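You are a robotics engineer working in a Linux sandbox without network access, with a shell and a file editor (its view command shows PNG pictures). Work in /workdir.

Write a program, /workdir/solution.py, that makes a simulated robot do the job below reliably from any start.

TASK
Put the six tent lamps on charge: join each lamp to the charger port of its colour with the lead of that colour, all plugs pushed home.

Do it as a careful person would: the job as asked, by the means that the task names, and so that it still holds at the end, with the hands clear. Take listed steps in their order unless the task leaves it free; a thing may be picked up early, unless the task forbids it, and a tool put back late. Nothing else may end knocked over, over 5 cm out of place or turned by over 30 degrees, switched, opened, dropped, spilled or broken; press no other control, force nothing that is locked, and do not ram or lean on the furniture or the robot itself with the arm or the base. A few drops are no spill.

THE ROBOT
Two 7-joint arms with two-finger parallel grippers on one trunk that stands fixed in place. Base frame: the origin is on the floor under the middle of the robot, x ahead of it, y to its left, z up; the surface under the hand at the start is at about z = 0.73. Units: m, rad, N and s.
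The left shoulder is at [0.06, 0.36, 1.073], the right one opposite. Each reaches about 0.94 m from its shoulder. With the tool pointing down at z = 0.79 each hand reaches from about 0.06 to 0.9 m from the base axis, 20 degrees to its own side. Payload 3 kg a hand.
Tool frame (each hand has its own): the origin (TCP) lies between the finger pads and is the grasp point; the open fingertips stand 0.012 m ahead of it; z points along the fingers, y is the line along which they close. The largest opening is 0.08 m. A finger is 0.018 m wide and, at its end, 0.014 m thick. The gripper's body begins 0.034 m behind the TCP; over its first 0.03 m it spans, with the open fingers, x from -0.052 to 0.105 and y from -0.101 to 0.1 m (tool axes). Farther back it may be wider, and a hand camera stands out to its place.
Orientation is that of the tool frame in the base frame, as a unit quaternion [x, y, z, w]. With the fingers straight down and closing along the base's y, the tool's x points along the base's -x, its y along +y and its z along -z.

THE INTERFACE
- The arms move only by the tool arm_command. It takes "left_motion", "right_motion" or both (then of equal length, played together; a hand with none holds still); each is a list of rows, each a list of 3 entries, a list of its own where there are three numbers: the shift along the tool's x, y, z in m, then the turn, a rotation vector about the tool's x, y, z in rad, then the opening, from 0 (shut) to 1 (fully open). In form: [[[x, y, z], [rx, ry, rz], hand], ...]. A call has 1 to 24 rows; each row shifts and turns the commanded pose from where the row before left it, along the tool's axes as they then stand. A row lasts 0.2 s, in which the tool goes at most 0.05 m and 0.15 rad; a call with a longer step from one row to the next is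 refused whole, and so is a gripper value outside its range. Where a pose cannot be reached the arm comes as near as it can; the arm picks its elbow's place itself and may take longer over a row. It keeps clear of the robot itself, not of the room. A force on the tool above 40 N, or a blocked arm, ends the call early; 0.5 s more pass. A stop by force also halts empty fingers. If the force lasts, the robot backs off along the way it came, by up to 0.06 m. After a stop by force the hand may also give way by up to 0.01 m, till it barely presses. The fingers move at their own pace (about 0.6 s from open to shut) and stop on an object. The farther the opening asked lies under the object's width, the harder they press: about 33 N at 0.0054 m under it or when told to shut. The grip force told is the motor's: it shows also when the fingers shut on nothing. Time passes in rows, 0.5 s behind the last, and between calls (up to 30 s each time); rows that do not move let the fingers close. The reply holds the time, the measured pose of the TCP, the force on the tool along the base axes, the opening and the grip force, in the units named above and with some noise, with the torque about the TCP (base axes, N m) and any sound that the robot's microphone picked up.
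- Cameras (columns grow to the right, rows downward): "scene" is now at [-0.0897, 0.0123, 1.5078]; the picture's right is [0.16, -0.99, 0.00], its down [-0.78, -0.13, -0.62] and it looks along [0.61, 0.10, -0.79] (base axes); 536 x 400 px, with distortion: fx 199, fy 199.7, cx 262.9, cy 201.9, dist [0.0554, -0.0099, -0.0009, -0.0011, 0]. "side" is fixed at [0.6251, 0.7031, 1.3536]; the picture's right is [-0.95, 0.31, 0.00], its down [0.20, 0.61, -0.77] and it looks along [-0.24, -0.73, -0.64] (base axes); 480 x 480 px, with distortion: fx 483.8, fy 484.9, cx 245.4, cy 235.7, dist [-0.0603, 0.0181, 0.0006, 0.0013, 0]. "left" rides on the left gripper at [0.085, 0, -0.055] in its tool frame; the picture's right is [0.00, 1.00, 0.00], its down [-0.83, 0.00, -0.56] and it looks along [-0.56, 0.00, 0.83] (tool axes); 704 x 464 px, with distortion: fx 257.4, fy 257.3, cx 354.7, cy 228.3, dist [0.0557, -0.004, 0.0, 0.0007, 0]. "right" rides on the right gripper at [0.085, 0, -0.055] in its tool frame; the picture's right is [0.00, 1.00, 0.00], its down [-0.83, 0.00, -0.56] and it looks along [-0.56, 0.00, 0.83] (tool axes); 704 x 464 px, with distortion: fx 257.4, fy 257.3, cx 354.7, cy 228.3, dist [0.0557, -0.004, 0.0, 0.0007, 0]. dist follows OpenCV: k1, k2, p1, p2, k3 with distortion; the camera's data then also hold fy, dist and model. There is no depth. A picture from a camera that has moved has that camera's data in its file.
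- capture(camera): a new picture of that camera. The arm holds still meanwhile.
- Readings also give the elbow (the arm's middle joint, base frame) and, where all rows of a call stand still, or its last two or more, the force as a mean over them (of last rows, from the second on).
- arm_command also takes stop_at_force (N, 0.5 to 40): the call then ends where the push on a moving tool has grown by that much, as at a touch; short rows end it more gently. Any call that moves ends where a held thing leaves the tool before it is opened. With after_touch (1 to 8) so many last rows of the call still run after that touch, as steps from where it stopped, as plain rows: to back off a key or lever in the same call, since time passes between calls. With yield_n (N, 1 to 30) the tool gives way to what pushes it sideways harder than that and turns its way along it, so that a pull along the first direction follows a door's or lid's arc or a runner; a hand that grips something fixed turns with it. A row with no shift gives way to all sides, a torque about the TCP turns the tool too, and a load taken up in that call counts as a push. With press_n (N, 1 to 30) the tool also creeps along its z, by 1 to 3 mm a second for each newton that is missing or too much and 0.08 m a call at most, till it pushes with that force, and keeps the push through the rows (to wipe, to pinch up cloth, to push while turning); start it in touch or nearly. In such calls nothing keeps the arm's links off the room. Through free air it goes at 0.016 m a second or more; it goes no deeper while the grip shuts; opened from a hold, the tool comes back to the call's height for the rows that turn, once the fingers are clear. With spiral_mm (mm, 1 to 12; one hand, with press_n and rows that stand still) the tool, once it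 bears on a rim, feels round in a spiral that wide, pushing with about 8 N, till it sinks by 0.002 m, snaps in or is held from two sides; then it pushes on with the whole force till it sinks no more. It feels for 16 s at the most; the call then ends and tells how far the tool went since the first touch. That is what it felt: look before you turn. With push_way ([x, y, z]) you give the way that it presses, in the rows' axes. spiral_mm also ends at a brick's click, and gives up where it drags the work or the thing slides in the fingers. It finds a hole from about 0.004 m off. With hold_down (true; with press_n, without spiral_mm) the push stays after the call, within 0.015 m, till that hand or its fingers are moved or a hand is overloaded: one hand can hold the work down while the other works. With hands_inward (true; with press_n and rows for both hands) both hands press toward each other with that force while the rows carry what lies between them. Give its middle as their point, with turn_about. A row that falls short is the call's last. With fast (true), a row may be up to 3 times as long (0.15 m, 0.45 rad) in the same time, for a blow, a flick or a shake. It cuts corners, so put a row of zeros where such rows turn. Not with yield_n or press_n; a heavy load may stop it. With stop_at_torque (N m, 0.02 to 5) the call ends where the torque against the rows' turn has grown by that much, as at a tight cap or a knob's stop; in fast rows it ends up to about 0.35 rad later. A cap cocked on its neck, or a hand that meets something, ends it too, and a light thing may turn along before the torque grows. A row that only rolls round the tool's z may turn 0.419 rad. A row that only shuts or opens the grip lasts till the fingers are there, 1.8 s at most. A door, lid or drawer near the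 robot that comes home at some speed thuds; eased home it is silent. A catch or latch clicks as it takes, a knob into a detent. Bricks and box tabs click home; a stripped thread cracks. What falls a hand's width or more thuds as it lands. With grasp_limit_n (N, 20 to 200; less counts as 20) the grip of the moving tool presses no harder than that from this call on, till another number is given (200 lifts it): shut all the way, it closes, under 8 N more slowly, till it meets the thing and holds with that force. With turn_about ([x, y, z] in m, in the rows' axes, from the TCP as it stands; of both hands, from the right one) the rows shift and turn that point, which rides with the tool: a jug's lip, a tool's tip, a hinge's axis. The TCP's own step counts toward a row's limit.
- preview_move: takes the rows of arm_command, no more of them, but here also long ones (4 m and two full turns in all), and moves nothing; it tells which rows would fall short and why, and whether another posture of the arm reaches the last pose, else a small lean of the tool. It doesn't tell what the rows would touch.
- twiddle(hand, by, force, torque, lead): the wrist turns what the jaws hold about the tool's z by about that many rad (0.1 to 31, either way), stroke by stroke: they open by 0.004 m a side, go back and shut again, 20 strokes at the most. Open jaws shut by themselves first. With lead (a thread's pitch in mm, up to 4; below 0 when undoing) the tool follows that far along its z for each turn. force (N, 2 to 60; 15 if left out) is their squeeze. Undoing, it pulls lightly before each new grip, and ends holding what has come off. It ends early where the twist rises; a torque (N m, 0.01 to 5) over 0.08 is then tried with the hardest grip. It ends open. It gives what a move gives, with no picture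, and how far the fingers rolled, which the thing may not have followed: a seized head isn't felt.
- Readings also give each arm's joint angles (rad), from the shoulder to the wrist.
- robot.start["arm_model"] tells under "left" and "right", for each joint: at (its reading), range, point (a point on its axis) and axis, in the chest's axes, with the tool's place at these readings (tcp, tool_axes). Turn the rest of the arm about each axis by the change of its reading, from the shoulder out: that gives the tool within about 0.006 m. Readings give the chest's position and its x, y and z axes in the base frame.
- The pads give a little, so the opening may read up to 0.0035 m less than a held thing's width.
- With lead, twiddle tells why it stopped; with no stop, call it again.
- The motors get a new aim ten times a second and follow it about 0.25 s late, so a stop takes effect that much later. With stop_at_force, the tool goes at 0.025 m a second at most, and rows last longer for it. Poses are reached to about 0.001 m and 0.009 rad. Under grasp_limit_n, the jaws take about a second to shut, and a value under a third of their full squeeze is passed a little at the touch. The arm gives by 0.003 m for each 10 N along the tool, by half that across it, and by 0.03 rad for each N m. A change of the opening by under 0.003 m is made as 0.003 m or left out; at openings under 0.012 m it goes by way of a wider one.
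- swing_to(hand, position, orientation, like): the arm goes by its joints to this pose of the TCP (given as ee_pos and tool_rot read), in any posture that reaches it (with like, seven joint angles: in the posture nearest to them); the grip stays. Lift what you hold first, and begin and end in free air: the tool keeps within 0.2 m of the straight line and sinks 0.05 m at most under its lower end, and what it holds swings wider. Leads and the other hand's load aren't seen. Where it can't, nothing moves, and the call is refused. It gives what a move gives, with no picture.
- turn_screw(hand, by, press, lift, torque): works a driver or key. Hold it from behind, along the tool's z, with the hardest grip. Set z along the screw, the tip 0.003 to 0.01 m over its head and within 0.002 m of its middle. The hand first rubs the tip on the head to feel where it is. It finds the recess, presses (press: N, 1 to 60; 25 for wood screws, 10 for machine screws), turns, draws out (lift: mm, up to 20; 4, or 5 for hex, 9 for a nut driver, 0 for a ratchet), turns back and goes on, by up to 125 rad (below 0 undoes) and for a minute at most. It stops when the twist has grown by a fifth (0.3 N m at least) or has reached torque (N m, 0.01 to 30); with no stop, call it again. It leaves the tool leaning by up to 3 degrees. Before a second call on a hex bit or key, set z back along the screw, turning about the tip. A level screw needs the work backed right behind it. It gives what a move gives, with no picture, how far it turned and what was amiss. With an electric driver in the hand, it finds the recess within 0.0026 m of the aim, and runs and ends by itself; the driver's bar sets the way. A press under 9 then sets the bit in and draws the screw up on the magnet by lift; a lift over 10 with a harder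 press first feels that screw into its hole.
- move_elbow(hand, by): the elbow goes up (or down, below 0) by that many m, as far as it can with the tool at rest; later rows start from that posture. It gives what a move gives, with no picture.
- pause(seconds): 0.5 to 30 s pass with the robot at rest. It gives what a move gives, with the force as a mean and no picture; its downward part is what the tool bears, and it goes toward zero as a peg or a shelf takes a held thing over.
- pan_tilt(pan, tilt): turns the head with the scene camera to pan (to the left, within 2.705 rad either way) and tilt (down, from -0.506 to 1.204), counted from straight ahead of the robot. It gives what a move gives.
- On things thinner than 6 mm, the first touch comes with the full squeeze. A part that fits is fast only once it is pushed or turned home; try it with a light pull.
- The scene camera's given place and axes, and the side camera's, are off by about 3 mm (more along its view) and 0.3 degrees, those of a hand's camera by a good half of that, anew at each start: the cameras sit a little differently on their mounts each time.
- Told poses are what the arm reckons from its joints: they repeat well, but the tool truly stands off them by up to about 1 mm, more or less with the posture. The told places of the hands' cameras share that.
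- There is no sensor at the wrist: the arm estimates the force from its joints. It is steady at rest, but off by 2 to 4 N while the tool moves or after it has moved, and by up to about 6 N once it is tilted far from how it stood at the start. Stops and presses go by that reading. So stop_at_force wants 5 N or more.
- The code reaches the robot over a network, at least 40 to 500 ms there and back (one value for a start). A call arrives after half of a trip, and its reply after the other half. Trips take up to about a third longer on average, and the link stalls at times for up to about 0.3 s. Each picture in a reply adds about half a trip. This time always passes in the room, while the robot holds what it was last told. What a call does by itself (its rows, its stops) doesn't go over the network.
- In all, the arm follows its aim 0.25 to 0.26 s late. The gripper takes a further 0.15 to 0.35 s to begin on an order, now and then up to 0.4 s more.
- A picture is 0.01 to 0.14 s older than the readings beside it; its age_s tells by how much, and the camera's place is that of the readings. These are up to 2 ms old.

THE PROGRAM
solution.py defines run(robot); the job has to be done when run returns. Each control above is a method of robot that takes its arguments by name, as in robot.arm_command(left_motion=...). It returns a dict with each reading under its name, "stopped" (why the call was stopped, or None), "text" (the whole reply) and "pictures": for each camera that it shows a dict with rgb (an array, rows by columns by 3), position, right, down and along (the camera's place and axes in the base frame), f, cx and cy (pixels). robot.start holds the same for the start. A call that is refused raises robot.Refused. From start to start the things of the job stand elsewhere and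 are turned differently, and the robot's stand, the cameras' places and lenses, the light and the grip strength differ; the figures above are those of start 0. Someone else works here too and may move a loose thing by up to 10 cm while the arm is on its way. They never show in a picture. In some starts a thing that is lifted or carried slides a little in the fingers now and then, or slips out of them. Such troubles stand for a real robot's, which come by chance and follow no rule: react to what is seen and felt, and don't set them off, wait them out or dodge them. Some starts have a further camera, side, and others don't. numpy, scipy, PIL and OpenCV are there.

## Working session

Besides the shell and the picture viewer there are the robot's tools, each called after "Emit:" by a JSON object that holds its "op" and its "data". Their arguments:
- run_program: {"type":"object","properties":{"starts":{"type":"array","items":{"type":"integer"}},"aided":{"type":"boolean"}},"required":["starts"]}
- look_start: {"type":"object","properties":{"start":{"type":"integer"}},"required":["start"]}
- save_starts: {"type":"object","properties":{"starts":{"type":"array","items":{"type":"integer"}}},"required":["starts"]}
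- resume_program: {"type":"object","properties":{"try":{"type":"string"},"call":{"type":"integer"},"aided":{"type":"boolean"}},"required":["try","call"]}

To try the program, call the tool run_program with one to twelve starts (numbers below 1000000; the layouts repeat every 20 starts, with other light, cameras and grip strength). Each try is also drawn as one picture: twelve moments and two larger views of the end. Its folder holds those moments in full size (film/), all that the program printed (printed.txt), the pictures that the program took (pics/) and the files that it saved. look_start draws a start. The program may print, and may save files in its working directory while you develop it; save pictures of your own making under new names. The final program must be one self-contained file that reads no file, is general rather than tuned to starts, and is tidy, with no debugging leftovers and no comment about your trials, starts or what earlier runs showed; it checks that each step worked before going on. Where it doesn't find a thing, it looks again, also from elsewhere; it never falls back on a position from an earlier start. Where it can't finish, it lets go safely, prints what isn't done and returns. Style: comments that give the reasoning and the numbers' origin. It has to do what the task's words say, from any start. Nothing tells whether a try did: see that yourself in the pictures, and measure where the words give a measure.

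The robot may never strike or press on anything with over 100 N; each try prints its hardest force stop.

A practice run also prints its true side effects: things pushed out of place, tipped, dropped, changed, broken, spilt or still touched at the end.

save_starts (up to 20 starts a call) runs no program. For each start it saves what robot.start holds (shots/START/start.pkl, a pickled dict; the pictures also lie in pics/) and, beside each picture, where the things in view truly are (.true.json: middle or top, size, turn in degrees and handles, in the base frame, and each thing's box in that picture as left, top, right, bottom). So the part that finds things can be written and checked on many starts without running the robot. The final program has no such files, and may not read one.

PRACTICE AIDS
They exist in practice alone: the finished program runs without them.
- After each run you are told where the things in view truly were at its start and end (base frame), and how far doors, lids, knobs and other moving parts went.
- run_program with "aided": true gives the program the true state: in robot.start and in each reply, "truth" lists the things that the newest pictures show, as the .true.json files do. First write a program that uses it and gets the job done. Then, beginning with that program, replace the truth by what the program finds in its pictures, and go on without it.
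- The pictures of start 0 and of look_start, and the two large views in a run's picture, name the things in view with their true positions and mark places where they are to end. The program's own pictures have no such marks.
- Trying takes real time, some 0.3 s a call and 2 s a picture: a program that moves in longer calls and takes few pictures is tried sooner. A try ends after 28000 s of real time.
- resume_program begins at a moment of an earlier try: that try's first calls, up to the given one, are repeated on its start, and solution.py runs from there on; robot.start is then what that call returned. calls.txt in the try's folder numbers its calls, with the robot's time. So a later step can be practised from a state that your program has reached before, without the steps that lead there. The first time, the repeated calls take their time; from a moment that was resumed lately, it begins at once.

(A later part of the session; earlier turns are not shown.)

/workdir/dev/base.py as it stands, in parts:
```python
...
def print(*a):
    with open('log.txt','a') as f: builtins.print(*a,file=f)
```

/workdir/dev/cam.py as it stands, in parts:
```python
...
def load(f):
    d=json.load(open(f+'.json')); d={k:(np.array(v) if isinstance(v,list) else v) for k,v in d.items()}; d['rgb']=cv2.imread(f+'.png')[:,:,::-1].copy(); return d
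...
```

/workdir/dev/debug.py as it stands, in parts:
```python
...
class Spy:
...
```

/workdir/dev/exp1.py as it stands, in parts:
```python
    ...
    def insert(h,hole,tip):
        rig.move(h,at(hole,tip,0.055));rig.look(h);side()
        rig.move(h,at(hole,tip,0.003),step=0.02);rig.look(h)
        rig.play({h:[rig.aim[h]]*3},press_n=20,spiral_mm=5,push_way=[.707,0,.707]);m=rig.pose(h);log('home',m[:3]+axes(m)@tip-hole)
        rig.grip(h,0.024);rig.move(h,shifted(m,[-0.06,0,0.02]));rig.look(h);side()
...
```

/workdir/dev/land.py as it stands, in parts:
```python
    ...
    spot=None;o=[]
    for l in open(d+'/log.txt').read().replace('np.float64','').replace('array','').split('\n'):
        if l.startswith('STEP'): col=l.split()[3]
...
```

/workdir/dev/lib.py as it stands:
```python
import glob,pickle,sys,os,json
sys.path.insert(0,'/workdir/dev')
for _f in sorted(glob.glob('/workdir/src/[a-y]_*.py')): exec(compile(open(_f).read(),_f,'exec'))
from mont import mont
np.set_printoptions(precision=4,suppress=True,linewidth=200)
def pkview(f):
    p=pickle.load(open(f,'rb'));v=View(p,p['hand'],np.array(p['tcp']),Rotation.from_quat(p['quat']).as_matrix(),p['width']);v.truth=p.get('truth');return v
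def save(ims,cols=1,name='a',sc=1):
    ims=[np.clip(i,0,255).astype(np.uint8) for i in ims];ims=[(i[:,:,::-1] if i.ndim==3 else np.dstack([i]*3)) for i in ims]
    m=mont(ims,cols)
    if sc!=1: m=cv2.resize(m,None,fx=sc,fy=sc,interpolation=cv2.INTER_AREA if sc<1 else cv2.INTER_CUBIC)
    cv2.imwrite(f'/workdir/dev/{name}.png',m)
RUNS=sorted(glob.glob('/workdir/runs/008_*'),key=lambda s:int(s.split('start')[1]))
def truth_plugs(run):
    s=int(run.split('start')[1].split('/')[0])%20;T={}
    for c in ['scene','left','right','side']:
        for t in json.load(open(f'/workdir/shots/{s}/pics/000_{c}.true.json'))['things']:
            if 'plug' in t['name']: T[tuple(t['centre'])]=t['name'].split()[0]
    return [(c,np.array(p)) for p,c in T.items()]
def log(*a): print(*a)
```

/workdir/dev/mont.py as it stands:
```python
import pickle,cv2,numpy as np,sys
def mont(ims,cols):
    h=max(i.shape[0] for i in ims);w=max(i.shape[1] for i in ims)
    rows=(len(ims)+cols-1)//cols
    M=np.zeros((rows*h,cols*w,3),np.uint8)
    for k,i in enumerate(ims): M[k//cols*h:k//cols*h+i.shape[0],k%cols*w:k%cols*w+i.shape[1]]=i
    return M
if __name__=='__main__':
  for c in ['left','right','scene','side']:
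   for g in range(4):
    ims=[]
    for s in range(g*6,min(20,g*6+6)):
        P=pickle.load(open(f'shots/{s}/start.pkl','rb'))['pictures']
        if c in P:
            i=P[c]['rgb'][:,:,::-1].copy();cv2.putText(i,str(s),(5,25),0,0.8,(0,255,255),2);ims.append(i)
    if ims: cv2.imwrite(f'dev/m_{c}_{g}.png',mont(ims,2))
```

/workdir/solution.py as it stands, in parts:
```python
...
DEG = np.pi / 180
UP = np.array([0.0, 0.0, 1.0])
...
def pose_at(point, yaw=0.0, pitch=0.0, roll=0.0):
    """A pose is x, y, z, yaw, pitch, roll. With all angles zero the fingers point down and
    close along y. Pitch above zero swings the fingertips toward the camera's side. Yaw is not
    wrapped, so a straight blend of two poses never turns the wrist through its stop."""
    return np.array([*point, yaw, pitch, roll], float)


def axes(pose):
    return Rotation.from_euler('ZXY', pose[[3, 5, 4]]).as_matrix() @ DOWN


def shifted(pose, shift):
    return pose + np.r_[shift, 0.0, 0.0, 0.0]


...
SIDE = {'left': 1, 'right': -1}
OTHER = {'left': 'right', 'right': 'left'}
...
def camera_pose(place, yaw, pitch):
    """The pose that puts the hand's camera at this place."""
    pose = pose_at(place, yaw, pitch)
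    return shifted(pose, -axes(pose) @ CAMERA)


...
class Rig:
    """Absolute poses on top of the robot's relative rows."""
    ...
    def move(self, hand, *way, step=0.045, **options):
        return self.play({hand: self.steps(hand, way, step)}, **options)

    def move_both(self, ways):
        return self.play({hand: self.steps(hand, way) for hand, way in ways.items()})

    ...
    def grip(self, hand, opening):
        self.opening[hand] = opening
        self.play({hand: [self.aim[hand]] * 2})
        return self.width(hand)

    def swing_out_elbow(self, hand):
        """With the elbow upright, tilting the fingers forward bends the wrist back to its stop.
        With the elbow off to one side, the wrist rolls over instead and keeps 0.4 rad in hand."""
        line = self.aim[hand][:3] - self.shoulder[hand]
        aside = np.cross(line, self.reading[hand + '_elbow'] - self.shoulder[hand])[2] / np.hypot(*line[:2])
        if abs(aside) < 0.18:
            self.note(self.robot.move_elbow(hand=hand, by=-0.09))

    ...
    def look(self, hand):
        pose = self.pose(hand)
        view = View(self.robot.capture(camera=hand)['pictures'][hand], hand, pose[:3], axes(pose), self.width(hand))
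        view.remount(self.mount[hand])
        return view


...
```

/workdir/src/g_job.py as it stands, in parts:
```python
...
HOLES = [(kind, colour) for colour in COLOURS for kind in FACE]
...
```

View /workdir/dev/a.png

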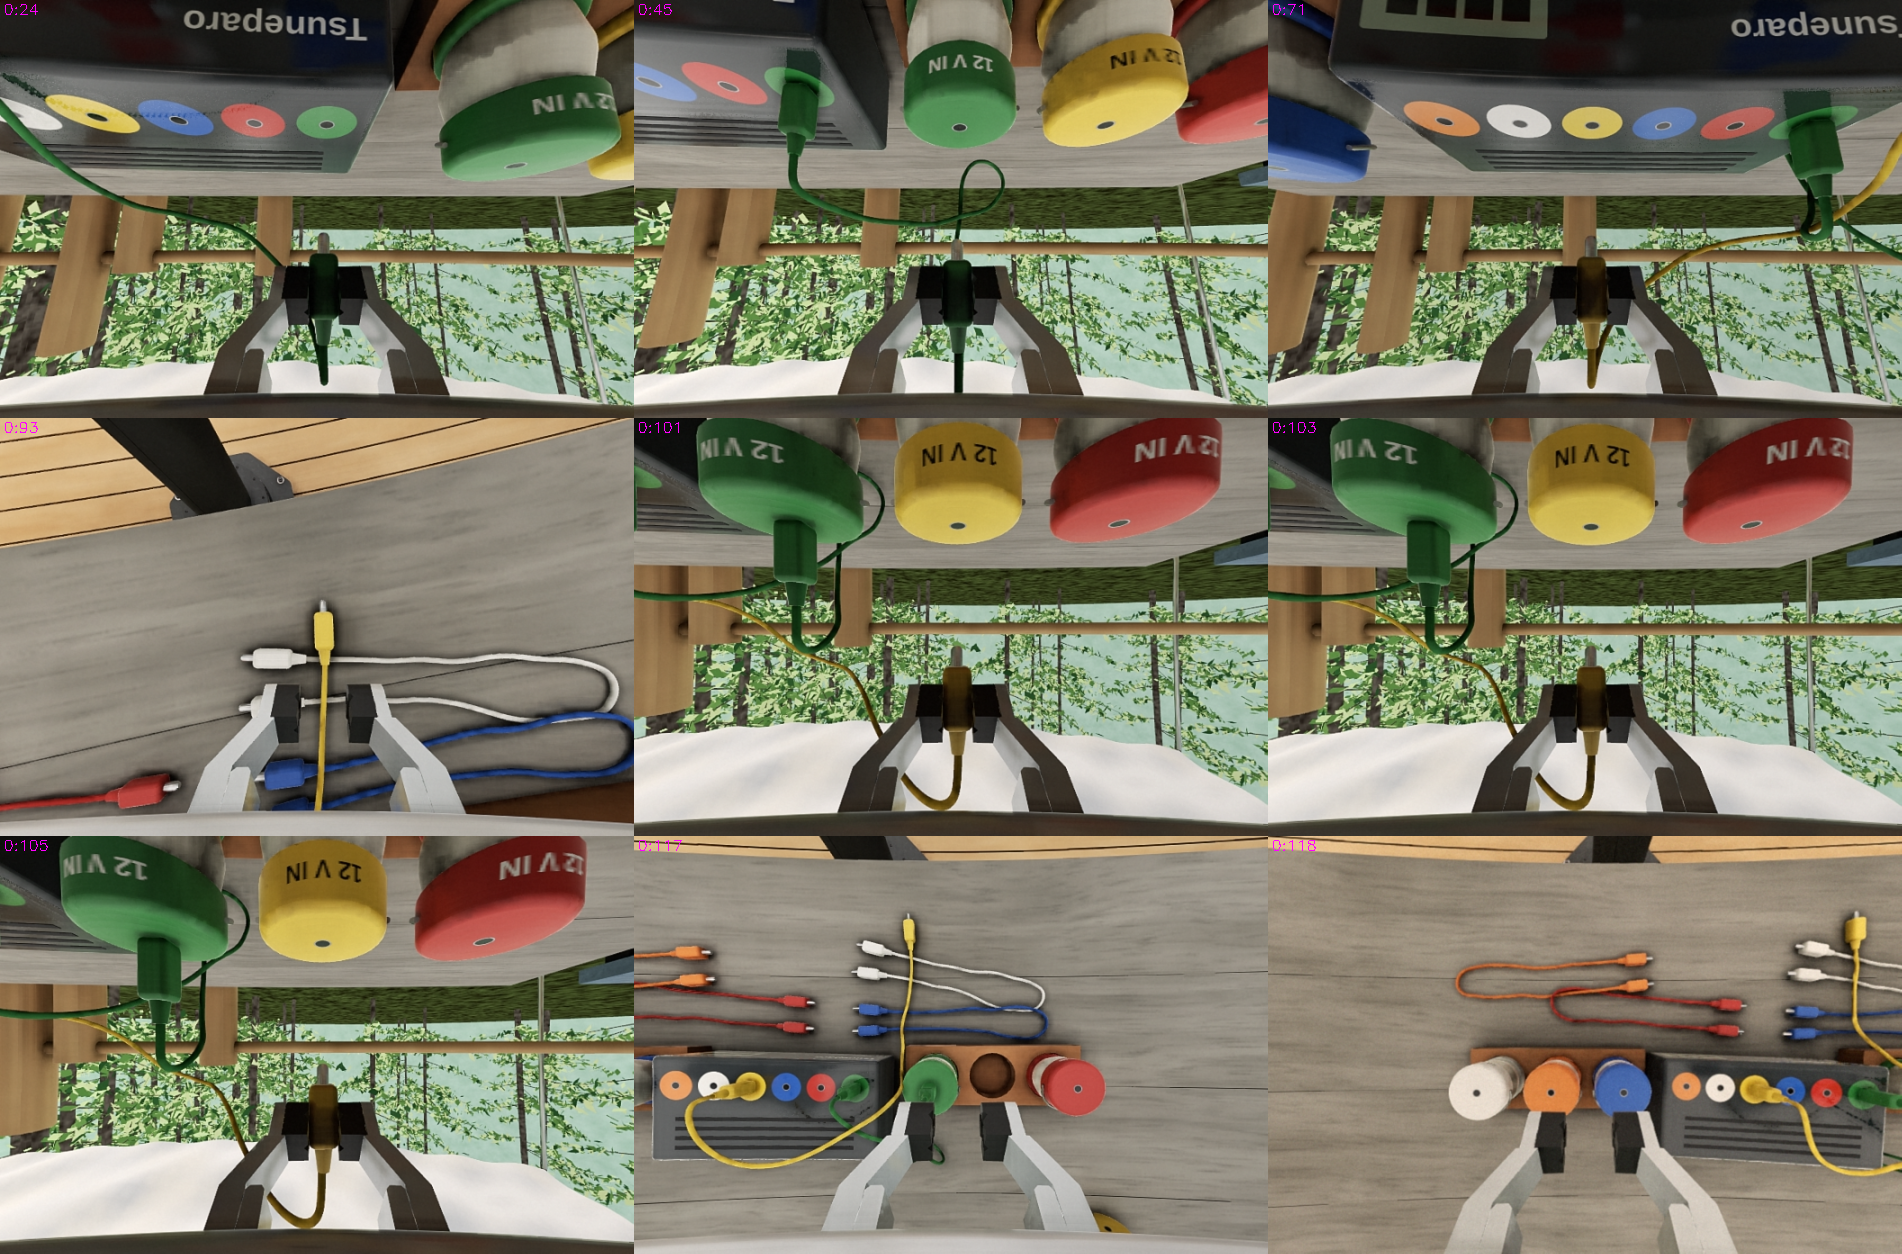

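```bash
cd /workdir; grep -h -B3 "^home" runs/014_start5/log.txt | sed 's/q\[[^]]*\]//; s/np.float64//g' | cut -c1-300 | head -70; for r in 1 2; do echo == $r; grep -h -B3 -A2 "^home" runs/014_start$r/log.txt | sed 's/q\[[^]]*\]//; s/np.float64//g' | cut -c1-300 | head -28; done
```

```text
   #24 t=52/98 r [0.6140 -0.1372 0.8388 | 0 -45 0] e[-0.  -1.   0.1] F[-2.3, 1.2, 0.5] w0.0126   
   #25 t=54/101 r [0.6140 -0.1372 0.8289 | 0 -45 0] e[-0.  -1.   0.2] F[-2.3, 3.0, -1.5] w0.0126  {'stop_at_force': 8} 
   #26 t=58/110 r [0.6143 -0.1358 0.8203 | 0 -46 -0] e[ 0.3  0.4 -8.4] F[-2.2, 2.0, 2.7] w0.0126  {'press_n': 24, 'spiral_mm': 5} ['the right tool went since the first touch: [-0.0004, 0.0003, -0.0082]', 'heard: snap', 'stopped in row 2 (right hand): it sank and bears again, or is held from two side
home ('port', 'orange') [ 0.9  0.2 -6.2] tip [13.3  0.  26. ] True
--
   #45 t=95/180 r [0.6193 -0.2905 0.8627 | 0 -55 -0] e[-0.4  0.3  0.2] F[-1.9, 0.8, -1.4] w0.0126   
   #46 t=97/183 r [0.6197 -0.2904 0.8532 | 0 -55 0] e[-0.   0.4  0.7] F[-1.4, 1.4, -1.7] w0.0126  {'stop_at_force': 8} 
   #47 t=102/194 r [0.6189 -0.2897 0.8415 | 0 -57 0] e[ -0.8   1.1 -11. ] F[-2.8, 4.3, 1.4] w0.0126  {'press_n': 24, 'spiral_mm': 5} ['the right tool went since the first touch: [-0.0006, 0.0002, -0.0074]', 'heard: snap', 'stopped in row 2 (right hand): it sank and bears again, or is held from two s
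home ('lamp', 'orange') [ 0.3  1.3 -8.6] tip [16.2  0.  23. ] True
--
   #71 t=157/272 r [0.6200 0.0444 0.8378 | -0 -45 0] e[ 0.8  0.4 -0.4] F[-2.4, 2.0, -0.8] w0.0126   
   #72 t=159/275 r [0.6193 0.0444 0.8281 | 0 -45 0] e[ 0.1  0.4 -0.1] F[-0.9, 1.9, 0.0] w0.0126  {'stop_at_force': 8} 
   #73 t=163/284 r [0.6187 0.0443 0.8183 | 0 -47 0] e[-0.5  0.3 -9.9] F[-0.9, 1.5, 0.3] w0.0126  {'press_n': 24, 'spiral_mm': 5} ['the right tool went since the first touch: [-0.0006, -0.0002, -0.0071]', 'heard: snap', 'stopped in row 2 (right hand): it sank and bears again, or is held from two side
home ('port', 'green') [ 0.2  0.5 -7.6] tip [12.6  0.  26. ] True
--
   #92 t=202/349 l [0.6193 0.1182 0.8660 | 0 -56 -0] e[1.  0.5 1.1] F[0.1, 3.5, 1.5] w0.0126   
   #93 t=203/353 l [0.6196 0.1181 0.8564 | 0 -56 -0] e[1.3 0.4 1.5] F[0.0, 4.0, 2.6] w0.0126  {'stop_at_force': 8} 
   #94 t=208/365 l [0.6193 0.1179 0.8389 | 0 -58 0] e[  1.    0.2 -16. ] F[-0.1, 3.7, 3.8] w0.0126  {'press_n': 24, 'spiral_mm': 5} ['the left tool went since the first touch: [-0.0004, -0.0001, -0.0078]', 'heard: snap', 'stopped in row 2 (left hand): it sank and bears again, or is held from two sid
home ('lamp', 'green') [  2.2   0.3 -13.5] tip [17.4  0.  25.8] True
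--
   #118 t=264/460 l [0.6153 -0.0636 0.8387 | 0 -45 0] e[0.  0.4 0.4] F[0.3, 2.3, 2.0] w0.0126   
   #119 t=266/464 l [0.6156 -0.0633 0.8285 | 0 -45 0] e[0.3 0.7 0.2] F[-0.6, 2.2, 2.5] w0.0126  {'stop_at_force': 8} 
   #120 t=270/475 l [0.6155 -0.0641 0.8185 | 1 -47 0] e[ 0.2 -0.1 -9.8] F[-1.9, 3.1, 2.8] w0.0126  {'press_n': 24, 'spiral_mm': 5} ['the left tool went since the first touch: [-0.0005, -0.0001, -0.0071]', 'heard: snap', 'stopped in row 2 (left hand): it sank and bears again, or is held from two side
home ('port', 'yellow') [ 1.   0.  -7.5] tip [12.2 -0.  26.4] True
--
   #139 t=309/553 l [0.6198 0.1899 0.8638 | 0 -55 -0] e[0.2 0.1 0.4] F[-1.8, 3.2, 2.1] w0.0126   
   #140 t=310/559 l [0.6195 0.1902 0.8537 | 0 -55 -0] e[-0.1  0.4  0.3] F[-0.8, 4.2, 2.4] w0.0126  {'stop_at_force': 8} 
   #141 t=315/575 l [0.6206 0.1894 0.8427 | 0 -58 -0] e[  1.   -0.4 -10.7] F[-0.6, 3.4, 3.9] w0.0126  {'press_n': 24, 'spiral_mm': 5} ['the left tool went since the first touch: [0.0008, -0.0008, -0.0092]', 'heard: snap', 'stopped in row 2 (left hand): it sank and bears again, or is held from two si
home ('lamp', 'yellow') [ 2.4 -0.4 -8.1] tip [16.6 -0.  23.9] True
--
   #180 t=406/761 l [0.6164 -0.0281 0.8383 | -0 -45 0] e[0.  0.  0.6] F[-0.7, 1.4, 1.8] w0.0126   
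   #181 t=407/767 l [0.6162 -0.0286 0.8271 | -0 -45 -0] e[-0.2 -0.5 -0.6] F[7.9, 5.5, 2.1] w0.0126  {'stop_at_force': 8} 
   #182 t=412/782 l [0.6164 -0.0281 0.8175 | 0 -47 -0] e[  0.    0.  -10.2] F[-0.7, 2.7, 3.2] w0.0126  {'press_n': 24, 'spiral_mm': 5} ['the left tool went since the first touch: [-0.0005, 0.0001, -0.007]', 'heard: snap', 'stopped in row 2 (left hand): it sank and bears again, or is held from two si
home ('port', 'blue') [ 1.   0.  -7.8] tip [11.8 -0.  26. ] True
--
   #201 t=449/872 r [0.6167 -0.2178 0.8601 | 0 -55 0] e[-0.7  1.3  0.2] F[-2.5, 3.0, -0.3] w0.0122   
   #202 t=450/876 r [0.6164 -0.2171 0.8507 | 0 -55 0] e[-1.   2.   0.8] F[-2.7, 1.3, 0.0] w0.0122  {'stop_at_force': 8} 
   #203 t=454/889 r [0.6166 -0.2171 0.8385 | -0 -57 0] e[ -0.8   2.  -11.4] F[-1.6, 4.1, -1.6] w0.0122  {'press_n': 24, 'spiral_mm': 5} ['the right tool went since the first touch: [-0.0001, 0.0003, -0.0076]', 'heard: snap', 'stopped in row 2 (right hand): it sank and bears again, or is held from tw
home ('lamp', 'blue') [ 0.1  2.1 -8.9] tip [12.5 -0.  23.6] True
--
   #242 t=546/1063 r [0.6182 0.0079 0.8393 | -0 -45 -0] e[ 0.4 -0.   0.8] F[-2.3, 3.4, -0.2] w0.0126   
   #243 t=547/1068 r [0.6179 0.0083 0.8291 | -0 -45 -0] e[0.1 0.4 0.6] F[-2.4, 2.2, -1.7] w0.0126  {'stop_at_force': 8} 
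   #244 t=551/1082 r [0.6172 0.0091 0.8190 | -0 -46 0] e[-0.6  1.2 -9.5] F[-1.6, 4.0, 0.1] w0.0126  {'press_n': 24, 'spiral_mm': 5} ['the right tool went since the first touch: [-0.0004, 0.0001, -0.0075]', 'heard: snap', 'stopped in row 2 (right hand): it sank and bears again, or is held from two si
home ('port', 'red') [ 0.1  1.3 -7.2] tip [12.4 -0.  26.5] True
--
   #263 t=588/1155 l [0.6216 0.2615 0.8635 | 0 -56 0] e[ 0.8 -0.1 -0.8] F[-0.4, 3.2, 2.8] w0.0126   
   #264 t=590/1160 l [0.6220 0.2619 0.8539 | 0 -56 0] e[ 1.2  0.3 -0.4] F[-0.7, 2.7, 2.4] w0.0126  {'stop_at_force': 8} 
   #265 t=594/1175 l [0.6216 0.2617 0.8417 | -0 -58 -0] e[  0.8   0.1 -12.6] F[-1.1, 2.0, 2.6] w0.0126  {'press_n': 24, 'spiral_mm': 5} ['the left tool went since the first touch: [-0.0003, -0.0003, -0.0078]', 'heard: snap', 'stopped in row 2 (left hand): it sank and bears again, or is held from two
home ('lamp', 'red') [  2.    0.  -10.3] tip [18.4 -0.  23.2] True
== 1
   #25 t=48/96 l [0.5681 -0.0023 0.8388 | -0 -45 0] e[ 1.1 -0.3  0.5] F[0.5, -0.3, 0.3] w0.0122   
   #26 t=50/100 l [0.5679 -0.0017 0.8286 | -0 -45 0] e[0.9 0.3 0.3] F[0.0, -1.1, 0.8] w0.0122  {'stop_at_force': 8} 
   #27 t=54/109 l [0.5677 -0.0020 0.8179 | 0 -47 0] e[  0.7  -0.  -10.4] F[1.4, -0.7, 0.4] w0.0122  {'press_n': 24, 'spiral_mm': 5} ['the left tool went since the first touch: [-0.0005, -0.0001, -0.0069]', 'heard: snap', 'stopped in row 2 (left hand): it sank and bears again, or is held from two sid
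home ('port', 'white') [ 1.5  0.1 -8.1] tip [12.4  0.  26.2] True
   #28 t=55/112 l [0.5676 -0.0020 0.8178 | 0 -47 0] e[-0.1  0.  -0.1] F[0.4, -0.3, 0.5] w0.0241   
   #29 t=57/113 l [0.5184 -0.0016 0.8380 | 0 -47 0] e[0.7 0.4 0.1] F[1.5, -0.5, -0.3] w0.0241   
--
   #46 t=89/181 r [0.5703 -0.2611 0.8614 | 0 -55 -0] e[-0.4  1.  -0. ] F[0.0, -1.0, 0.4] w0.0122   
   #47 t=90/184 r [0.5703 -0.2610 0.8511 | 0 -55 -0] e[-0.4  1.1 -0.3] F[-0.1, -1.5, 0.7] w0.0122  {'stop_at_force': 8} 
   #48 t=108/226 r [0.5707 -0.2663 0.8460 | 0 -55 0] e[-0.  -4.2 -5.4] F[-0.4, 2.1, 8.9] w0.0122  {'press_n': 24, 'spiral_mm': 5} ['the right tool went since the first touch: [0.0002, -0.0052, -0.0022]']
home ('lamp', 'white') [ 0.1 -4.1 -3.4] tip [15.9  0.  21.6] False
   #49 t=125/265 r [0.5753 -0.2632 0.8460 | 0 -55 0] e[4.6 3.1 0. ] F[-3.2, -0.2, 9.0] w0.0122  {'press_n': 30, 'spiral_mm': 5} ['the right tool went since the first touch: [0.0045, 0.0033, -0.0001]']
home ('lamp', 'white') [ 4.7 -1.1 -3.4] tip [15.9  0.  21.6] False
   #50 t=127/270 r [0.5766 -0.2647 0.9022 | 0 -55 0] e[ 1.3 -1.5 -3.8] F[-0.2, -1.7, -2.5] w0.0122   
SETBACK the plug did not snap home
--
   #74 t=182/370 l [0.5667 -0.0025 0.8381 | -0 -45 0] e[-0.3 -0.5 -0.2] F[0.4, -0.1, 0.5] w0.0122   
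   #75 t=184/375 l [0.5673 -0.0024 0.8282 | -0 -45 0] e[ 0.3 -0.4 -0.1] F[0.3, -0.8, 0.2] w0.0122  {'stop_at_force': 8} 
   #76 t=188/389 l [0.5667 -0.0021 0.8180 | 1 -47 -0] e[ -0.3  -0.1 -10.3] F[1.1, -0.3, 0.5] w0.0122  {'press_n': 24, 'spiral_mm': 5} ['the left tool went since the first touch: [-0.001, 0.0001, -0.0072]', 'heard: snap', 'stopped in row 2 (left hand): it sank and bears again, or is held from two sid
home ('port', 'white') [ 0.8 -0.1 -7.9] tip [12.4  0.  26.2] True
   #77 t=189/392 l [0.5667 -0.0020 0.8181 | 1 -47 -0] e[0.  0.1 0.1] F[0.8, -0.2, 0.4] w0.0241   
   #78 t=190/395 l [0.5177 -0.0010 0.8377 | 1 -47 -0] e[ 1.   1.1 -0.3] F[1.5, -0.5, -0.3] w0.0241   
--
   #122 t=277/514 l [0.5676 -0.0024 0.8386 | -0 -45 0] e[ 0.6 -0.4  0.3] F[0.5, 0.7, 0.9] w0.0122   
   #123 t=278/517 l [0.5680 -0.0021 0.8283 | -0 -45 0] e[ 1.  -0.1 -0. ] F[1.0, 1.7, 0.8] w0.0122  {'stop_at_force': 8} 
   #124 t=283/531 l [0.5667 -0.0016 0.8187 | -0 -47 -1] e[-0.3  0.4 -9.6] F[1.9, 0.2, 0.9] w0.0122  {'press_n': 24, 'spiral_mm': 5} ['the left tool went since the first touch: [-0.001, 0.0005, -0.0077]', 'heard: snap', 'stopped in row 2 (left hand): it sank and bears again, or is held from two sides
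home ('port', 'white') [ 0.7 -0.  -7.2] tip [12.4  0.  26.2] True
   #125 t=285/535 l [0.5667 -0.0016 0.8187 | -1 -47 -1] e[0. 0. 0.] F[1.2, -0.1, 0.7] w0.0241   
== 2
   #36 t=51/107 r [0.7609 0.1289 0.8386 | 0 -45 0] e[0.3 0.2 0.7] F[0.4, -1.9, 1.5] w0.0124   
   #37 t=52/110 r [0.7642 0.1314 0.8282 | 0 -45 0] e[-0.5 -0.2  0.3] F[-0.2, -1.0, 1.9] w0.0124  {'stop_at_force': 8} 
   #38 t=56/119 r [0.7646 0.1324 0.8173 | -0 -47 -0] e[ -0.1   0.8 -10.6] F[-2.0, -2.1, 3.5] w0.0124  {'press_n': 24, 'spiral_mm': 5} ['the right tool went since the first touch: [-0.0009, 0.0004, -0.0074]', 'heard: snap', 'stopped in row 2 (right hand): it sank and bears again, or is held from two 
home ('port', 'green') [ 1.   0.8 -8.2] tip [11.8 -0.  26.3] True
   #39 t=57/122 r [0.7646 0.1324 0.8173 | 0 -47 -0] e[0. 0. 0.] F[0.5, -0.5, 1.5] w0.0244   
   #40 t=58/123 r [0.7147 0.1322 0.8369 | 0 -47 -0] e[ 0.1 -0.2 -0.4] F[1.4, -0.6, 1.1] w0.0244   
--
   #57 t=88/192 l [0.7696 0.2160 0.8611 | -0 -55 -0] e[-0.6 -1.2 -0.3] F[-2.9, 1.9, 2.9] w0.0124   
   #58 t=90/194 l [0.7698 0.2167 0.8521 | -0 -55 -0] e[-0.4 -0.5  0.7] F[-1.8, 2.2, 2.2] w0.0124  {'stop_at_force': 8} 
   #59 t=107/239 l [0.7656 0.2181 0.8398 | -0 -56 0] e[ -4.6   0.9 -11.6] F[0.8, 1.2, 8.7] w0.0124  {'press_n': 24, 'spiral_mm': 5} ['the left tool went since the first touch: [-0.0039, 0.0029, -0.0032]']
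home ('lamp', 'green') [-4.1  1.  -9.4] tip [15.   0.  22.8] False
   #60 t=124/283 l [0.7626 0.2222 0.8405 | -0 -56 -0] e[-3.   4.1  0.7] F[0.0, -0.8, 8.4] w0.0124  {'press_n': 30, 'spiral_mm': 5} ['the left tool went since the first touch: [-0.0027, 0.0039, 0.0007]']
home ('lamp', 'green') [-7.1  4.9 -8.7] tip [15.   0.  22.8] False
   #61 t=126/288 l [0.7624 0.2228 0.8971 | -0 -56 -0] e[-0.2  0.6 -3.4] F[-2.6, 2.1, -1.1] w0.0124   
SETBACK the plug did not snap home
--
   #84 t=171/392 l [0.7719 0.2172 0.8640 | 0 -45 0] e[0.6 0.  0.9] F[-1.9, 0.8, 2.7] w0.0124   
   #85 t=172/395 l [0.7716 0.2174 0.8536 | 0 -45 0] e[0.3 0.2 0.5] F[-2.1, 0.6, 4.3] w0.0124  {'stop_at_force': 8} 
   #86 t=185/427 l [0.7686 0.2164 0.7734 | 1 -45 -4] e[ -2.7  -0.8 -79.7] F[-2.4, 1.0, 3.6] w0.0124  {'press_n': 24, 'spiral_mm': 5} ['the left tool went since the first touch: [-0.0021, -0.0007, -0.0152]']
home ('lamp', 'green') [ -2.9  -2.3 -77.7] tip [12.8  0.  25.4] False
   #87 t=192/448 l [0.7643 0.2151 0.7644 | -1 -45 -8] e[-4.3 -1.3 -9. ] F[-0.8, 0.9, 2.4] w0.0124  {'press_n': 30, 'spiral_mm': 5} ['the left tool went since the first touch: [-0.0037, -0.0009, -0.0077]', 'stopped in row 2 (left hand): it sank and bears again, or is held from two sides; the commande
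home ('lamp', 'green') [ -7.1  -6.1 -86.4] tip [12.8  0.  25.4] False
   #88 t=193/453 l [0.7645 0.2160 0.8230 | -1 -45 -8] e[ 0.2  0.9 -1.4] F[-0.3, 0.0, -0.8] w0.0124   
SETBACK the plug did not snap home
--
   #111 t=235/544 l [0.7693 0.2168 0.8631 | -0 -55 -0] e[-0.8 -0.4  0.9] F[-0.7, 0.5, 2.4] w0.0126   
   #112 t=236/547 l [0.7695 0.2171 0.8530 | -0 -55 -0] e[-0.6 -0.1  0.8] F[-1.8, 1.3, 2.5] w0.0126  {'stop_at_force': 8} 
   #113 t=255/621 l [0.7721 0.2205 0.7779 | -0 -54 -0] e[  2.    3.3 -74.3] F[-6.5, 1.4, 3.2] w0.0126  {'press_n': 24, 'spiral_mm': 5} ['the left tool went since the first touch: [0.0026, 0.0036, -0.0007]', 'stopped in row 2 (left hand): the force on the tool passed its limit at 40 N (the readings a
```

```bash
cd /workdir; for r in 0 1 2; do echo == $r; python3 - <<E
import re
L=open('runs/014_start$r/log.txt').read().split('\n')
i=[k for k,l in enumerate(L) if l.startswith('home') and 'False' in l][0]
j=max(k for k in range(i) if L[k].startswith('STEP'))
for l in L[j:i]: print(re.sub(r'q\[[^]]*\]','',l)[:150])
E
done; cd dev; python3 - <<E
from lib import *
for r in (0,1,2,5):
    f=sorted(glob.glob(f'/workdir/runs/014_start{r}/s0*.pkl'))[0]; s=pickle.load(open(f,'rb'))
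    print(r,s['middle'],s['outline'].min(0),s['outline'].max(0), len(s['holes']), [k for k in HOLES if k not in s['holes']])
E
cat exp3.py | head -40
```

```text
== 0
STEP connect left yellow 3.42 call 91
   #92 t=177/316 r [0.3997 -0.5498 1.0997 | 0 20 1] e[-0.3  0.2 -0.3] F[2.3, -2.7, -1.2] w0.0199   
   #92 t=177/316 l [0.4846 0.2174 0.8083 | -11 35 -0] e[-0.3  0.1  0.2] F[1.4, 2.5, -1.9] w0.0204   
   look left 93
   #94 t=179/319 l [0.4626 0.2232 0.7587 | -10 35 0] e[ 0.1 -0.1  0.3] F[1.4, 2.1, -1.0] w0.0204   
   #95 t=180/322 l [0.4574 0.2239 0.7486 | -10 35 -0] e[ 0.8 -0.4  2.6] F[0.7, 2.0, -0.7] w0.0204  {'stop_at_force': 8} ["stopped in row 4 (left hand)
   #96 t=182/326 l [0.4575 0.2239 0.7486 | -10 35 0] e[0.1 0.  0. ] F[0.9, 2.0, -0.8] w0.0124   
   #97 t=184/334 l [0.5119 0.1490 1.0710 | 0 -0 -0] e[-0.5 -0.5  1. ] F[0.1, 1.8, -0.8] w0.0124   
   #98 t=187 move_elbow left el[0.03 0.14 1.31]  
   #99 t=192/356 l [0.6180 0.3401 0.9421 | 0 -55 0] e[-0.1  1.   0.2] F[0.9, 1.4, 2.8] w0.0124   
   #100 t=193/360 l [0.6181 0.3397 0.9076 | 0 -55 0] e[-0.   0.6  0.7] F[-1.3, 1.0, 3.6] w0.0124   
   look left 101
hover ('lamp', 'yellow') NOT SEEN
   #102 t=196/372 l [0.6179 0.3401 0.9071 | 0 -55 0] e[-0.2  1.   0.2] F[0.0, 1.1, 2.0] w0.0124   
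   look left 103
hover ('lamp', 'yellow') NOT SEEN
   #104 t=199/382 l [0.6185 0.3405 0.9074 | 0 -55 0] e[0.4 1.4 0.5] F[0.7, 1.6, 2.8] w0.0124   
   look left 105
hover ('lamp', 'yellow') NOT SEEN
   #106 t=200/388 l [0.6178 0.3397 0.8647 | 0 -55 -0] e[-0.3  0.6  0.8] F[-0.4, 0.8, 4.1] w0.0124   
   #107 t=202/391 l [0.6179 0.3400 0.8552 | 0 -55 -0] e[-0.2  0.9  1.3] F[-0.8, 1.2, 2.6] w0.0124  {'stop_at_force': 8} 
   #108 t=219/429 l [0.6179 0.3449 0.8484 | 0 -58 -1] e[-0.2  5.8 -5.5] F[-2.0, -1.3, 12.3] w0.0124  {'press_n': 24, 'spiral_mm': 5} ['the left tool w
== 1
STEP connect right white 0.57 call 35
   #36 t=71/127 l [0.3995 0.5501 1.1001 | -0 20 -0] e[-0.5  0.1  0.1] F[-0.7, -1.6, -0.1] w0.0202   
   #36 t=71/127 r [0.4315 0.1132 0.8085 | -24 35 0] e[-1.7  0.2  0.4] F[-0.4, -0.7, -0.6] w0.0194   
   look right 37
   #38 t=72/130 r [0.4123 0.1234 0.7582 | -24 35 0] e[-1.1  0.4 -0.2] F[0.4, -1.4, -0.5] w0.0194   
   #39 t=74/135 r [0.4062 0.1253 0.7451 | -24 35 0] e[-1.8 -0.1 -0.9] F[0.1, -0.8, -0.7] w0.0194  {'stop_at_force': 8} 
   #40 t=75/138 r [0.4062 0.1253 0.7450 | -24 35 0] e[-1.8 -0.1 -1. ] F[0.0, -0.9, -0.7] w0.0122   
   #41 t=78/147 r [0.4554 0.0618 1.0690 | 0 0 -0] e[-1.3  0.1 -1. ] F[0.0, 0.2, 0.5] w0.0122   
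   #42 t=81 move_elbow right el[ 0.3  -0.39  1.29]  
   #43 t=86/173 r [0.5707 -0.2615 0.9393 | 0 -55 -0] e[-0.   0.6 -0.1] F[0.1, -1.3, -0.2] w0.0122   
   #44 t=87/176 r [0.5698 -0.2618 0.9043 | 0 -55 -0] e[-0.9  0.3 -0.1] F[0.3, -0.6, 0.0] w0.0122   
   look right 45
hover ('lamp', 'white') [ 6.  -0.5  0. ]
   #46 t=89/181 r [0.5703 -0.2611 0.8614 | 0 -55 -0] e[-0.4  1.  -0. ] F[0.0, -1.0, 0.4] w0.0122   
   #47 t=90/184 r [0.5703 -0.2610 0.8511 | 0 -55 -0] e[-0.4  1.1 -0.3] F[-0.1, -1.5, 0.7] w0.0122  {'stop_at_force': 8} 
   #48 t=108/226 r [0.5707 -0.2663 0.8460 | 0 -55 0] e[-0.  -4.2 -5.4] F[-0.4, 2.1, 8.9] w0.0122  {'press_n': 24, 'spiral_mm': 5} ['the right tool wen
== 2
STEP connect left green 1.19 call 46
   #47 t=71/139 r [0.4010 -0.5487 1.1005 | 0 20 0] e[1.  1.3 0.5] F[0.9, 0.5, 0.9] w0.0204   
   #47 t=71/139 l [0.6460 0.0066 0.8093 | 13 35 -0] e[-2.   0.1  1.2] F[0.4, 0.8, 0.9] w0.0199   
   look left 48
   #49 t=73/145 l [0.6224 -0.0035 0.7589 | 4 35 -0] e[-1.8 -0.9  0.5] F[-1.0, 2.4, 2.3] w0.0199   
   #50 t=75/149 l [0.6168 -0.0041 0.7465 | 4 35 -0] e[-1.5 -1.1  0.5] F[0.7, 3.0, 1.5] w0.0199  {'stop_at_force': 8} 
   #51 t=76/153 l [0.6167 -0.0041 0.7465 | 4 35 -0] e[-1.6 -1.1  0.5] F[0.9, 3.0, 1.5] w0.0124   
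   #52 t=78/162 l [0.6542 0.0636 1.0709 | -0 0 0] e[-0.7 -0.7  0.9] F[0.8, 1.1, 1.0] w0.0124   
   #53 t=81 move_elbow left el[0.33 0.42 1.25]  
   #54 t=86/184 l [0.7699 0.2164 0.9393 | -0 -55 -0] e[-0.3 -0.8 -0.1] F[-0.1, 1.0, -0.1] w0.0124   
   #55 t=87/186 l [0.7693 0.2160 0.9046 | -0 -55 -0] e[-0.9 -1.2  0.2] F[-0.5, 0.4, 2.4] w0.0124   
   look left 56
hover ('lamp', 'green') [4.4 0.8 0. ]
   #57 t=88/192 l [0.7696 0.2160 0.8611 | -0 -55 -0] e[-0.6 -1.2 -0.3] F[-2.9, 1.9, 2.9] w0.0124   
   #58 t=90/194 l [0.7698 0.2167 0.8521 | -0 -55 -0] e[-0.4 -0.5  0.7] F[-1.8, 2.2, 2.2] w0.0124  {'stop_at_force': 8} 
   #59 t=107/239 l [0.7656 0.2181 0.8398 | -0 -56 0] e[ -4.6   0.9 -11.6] F[0.8, 1.2, 8.7] w0.0124  {'press_n': 24, 'spiral_mm': 5} ['the left tool we
0 [0.6329 0.0931 0.799 ] [ 0.3569 -0.5909] [1.0769 0.7911] 12 []
1 [0.5795 0.052  0.799 ] [ 0.3055 -0.642 ] [1.0255 0.74  ] 12 []
2 [0.7765 0.0415 0.799 ] [ 0.5065 -0.6385] [1.2205 0.7395] 10 [('lamp', 'yellow'), ('lamp', 'white')]
5 [ 0.6259 -0.0461  0.799 ] [ 0.3559 -0.7401] [1.0699 0.6419] 12 []
def run(robot):
    robot=Spy(robot);rig=Rig(robot);Rig.play=_play;h='left';rig.opening[h]=0.02
    tip=np.array([0.0125,0,0.0255])
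    def at(hole,up,yaw=0):
        p=pose_at(hole+up*UP,yaw*DEG,-45*DEG);return shifted(p,-axes(p)@tip)
    def q(): return np.round(rig.reading[h+'_joint angles'],1)
    def el(): return np.round(rig.reading[h+'_elbow'],2)
    rig.move('right',pose_at([0.4,-0.55,1.1],0,20*DEG))
    home=pose_at([0.5,0.25,1.05],0,0);rig.move(h,home);q0=rig.reading[h+'_joint angles'];rot=rig.reading[h+'_tool_rot'];log(q())
    for drop in (0.08,0.16):
     for x in (0.575,0.66):
      for y in (0.1,0.25,0.36,0.47):
        lamp=np.array([x,y,0.824]);t=_time.time()
        rig.move(h,pose_at([x-0.02,y,1.05],0,0));e0=el()
        r=rig.reading=robot.move_elbow(hand=h,by=-drop);e1=el();q1=q()
        if y==0.1: log([l for l in r['text'].split('\n') if not l.startswith(('time','left_','right_'))])
        ok=[rig.move(h,at(lamp+[0.1,0,0],0.1)),rig.move(h,at(lamp,0.055)),rig.move(h,at(lamp,-0.009))];q2=q();e2=el();err=((rig.pose(h)-at(lamp,-0.009))[:3]*1000).round()
        ok+=[rig.move(h,shifted(rig.aim[h],[-0.06,0,0.02])),rig.move(h,shifted(rig.aim[h],[0,0,0.1]),home)]
        log(drop,x,y,e0,e1,e2,q2,err,''.join('.x'[not o] for o in ok),q(),f'{_time.time()-t:.0f}s')
        rig.reading=robot.swing_to(hand=h,position=home[:3].tolist(),orientation=rot,like=q0);rig.aim[h]=home
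```

```bash
cd /workdir; cat > dev/exp4.py <<'E'
CASES = [('left', [0.6185, 0.3405, 0.9074], [0.6329, 0.0931], 35), ('right', [0.5698, -0.2618, 0.9043], [0.5795, 0.052], 35), ('left', [0.7693, 0.2160, 0.9046], [0.7765, 0.0415], 35)]
def run(robot):
    log(list(robot.start))
    robot = Spy(robot); rig = Rig(robot)
    hand, place, middle, lean = min(CASES, key=lambda c: np.linalg.norm(np.subtract(robot.start[c[0] + '_ee_pos'], c[1])))
    other, s = OTHER[hand], SIDE[hand]
    rig.opening = {hand: 0, other: 0.02}
    hover = rig.aim[hand].copy(); hover[3:] = 0, -55 * DEG, 0
    rig.move(hand, shifted(hover, 0.14 * UP), pose_at([middle[0] - 0.12, middle[1] + 0.1 * s, 1.05], 0, 0))
    for roll, dist, z, pitch in ((35, 0.24, 1.03, 0), (45, 0.22, 1.0, 0), (45, 0.22, 1.0, 30)):
        station = pose_at([middle[0] - 0.15, middle[1] + 0.1 * s, z], 0, pitch * DEG, -s * roll * DEG)
        y = axes(station)[:, 1]
        target = station[:3] + axes(station) @ [0.002, 0, 0.006]
        eye = target - s * y * dist
        log('y', y, 'eye', eye)
        rig.move_both({hand: [station], other: [camera_pose(eye, s * 90 * DEG, (roll - 56) * DEG)]})
        rig.look(other); rig.look(hand)
    rig.move_both({other: [pose_at([0.4, -0.55 * s, 1.1], 0, 20 * DEG)], hand: [pose_at([middle[0] - 0.12, middle[1] + 0.1 * s, 1.07], 0, 0)]})
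    rig.swing_out_elbow(hand)
    rig.move(hand, shifted(hover, [0.0, -0.05 * s, 0.2]), shifted(hover, [0.1, 0, 0.06]), shifted(hover, [0, 0, 0.035]), hover, step=0.03)
    rig.look(hand)
    rig.move(hand, shifted(hover, -0.045 * UP), step=0.02)
    for k in range(9):
        rig.move(hand, shifted(rig.aim[hand], -0.003 * UP), step=0.003); rig.move(hand, rig.aim[hand], rig.aim[hand], rig.aim[hand])
        log('torque', rig.reading[hand + '_ft_torque'])
        if rig.reading[hand + '_ft_force'][2] > 26: break
    rig.look(hand)
    rig.grip(hand, 0.024)
    rig.move(hand, shifted(rig.aim[hand], [-0.05, 0, 0.02])); rig.look(hand)
E
cat src/[a-y]_*.py dev/debug.py dev/exp4.py > solution.py; python3 -m py_compile solution.py; python3 - <<E
import sys; sys.path.insert(0,'dev')
from lib import *
for s in (1,-1):
    st=pose_at([0.5,0.1*s,1],0,0,-s*35*DEG); print(axes(st)[:,1],axes(st)[:,2]); eye=st[:3]-s*axes(st)[:,1]*0.24; p=camera_pose(eye,s*90*DEG,-21*DEG); print(eye,p,axes(p)@[-0.56,0,0.83])
E
```

```text
[ 0.      0.8192 -0.5736] [ 0.     -0.5736 -0.8192]
[ 0.5    -0.0966  1.1377] [ 0.5     0.0025  1.1168  1.5708 -0.3665  0.    ] [ 0.      0.8203 -0.5742]
[0.     0.8192 0.5736] [ 0.      0.5736 -0.8192]
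[0.5    0.0966 1.1377] [ 0.5    -0.0025  1.1168 -1.5708 -0.3665  0.    ] [ 0.     -0.8203 -0.5742]
```

Emit:
{"op": "resume_program", "data": {"try": "014_start1", "call": 45}}

```text
start 1: the program ran to its end; ended at 135 s after 36 calls; force stops 0; side effects: none; picture: runs/015_start1/film.png
truly, at the start (base frame, m): red lead middle [0.466, -0.209, 0.733]; red plug middle [0.482, -0.076, 0.736], turned 81.0 degrees; red plug middle [0.515, -0.084, 0.736], turned 45.0 degrees; yellow lead middle [0.298, 0.302, 0.728]; yellow plug middle [0.336, 0.173, 0.736], turned -124.0 degrees; yellow plug middle [0.367, 0.187, 0.736], turned -160.0 degrees; green lead middle [0.412, -0.082, 0.737]; green plug middle [0.343, 0.031, 0.736], turned 93.0 degrees; green plug middle [0.375, 0.043, 0.736], turned -70.0 degrees; blue lead middle [0.482, 0.282, 0.733]; blue plug middle [0.483, 0.148, 0.736], turned 112.0 degrees; blue plug middle [0.516, 0.153, 0.736], turned 78.0 degrees; orange lead middle [0.411, -0.159, 0.733]; orange plug middle [0.402, -0.025, 0.736], turned -70.0 degrees; orange plug middle [0.436, -0.027, 0.736], turned 86.0 degrees; white lead middle [0.429, 0.175, 0.733]
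truly, at the end (base frame, m): red lead middle [0.466, -0.209, 0.733]; red plug middle [0.482, -0.076, 0.736], turned 81.0 degrees; red plug middle [0.515, -0.084, 0.736], turned 45.0 degrees; yellow lead middle [0.298, 0.302, 0.728]; yellow plug middle [0.336, 0.173, 0.736], turned -124.0 degrees; yellow plug middle [0.367, 0.187, 0.736], turned -160.0 degrees; green lead middle [0.412, -0.082, 0.737]; green plug middle [0.343, 0.031, 0.736], turned 93.0 degrees; green plug middle [0.375, 0.043, 0.736], turned -70.0 degrees; blue lead middle [0.482, 0.282, 0.733]; blue plug middle [0.483, 0.148, 0.736], turned 112.0 degrees; blue plug middle [0.516, 0.153, 0.736], turned 78.0 degrees; orange lead middle [0.411, -0.159, 0.733]; orange plug middle [0.402, -0.025, 0.736], turned -70.0 degrees; orange plug middle [0.436, -0.027, 0.736], turned 86.0 degrees; white lead middle [0.606, -0.153, 0.832]
```

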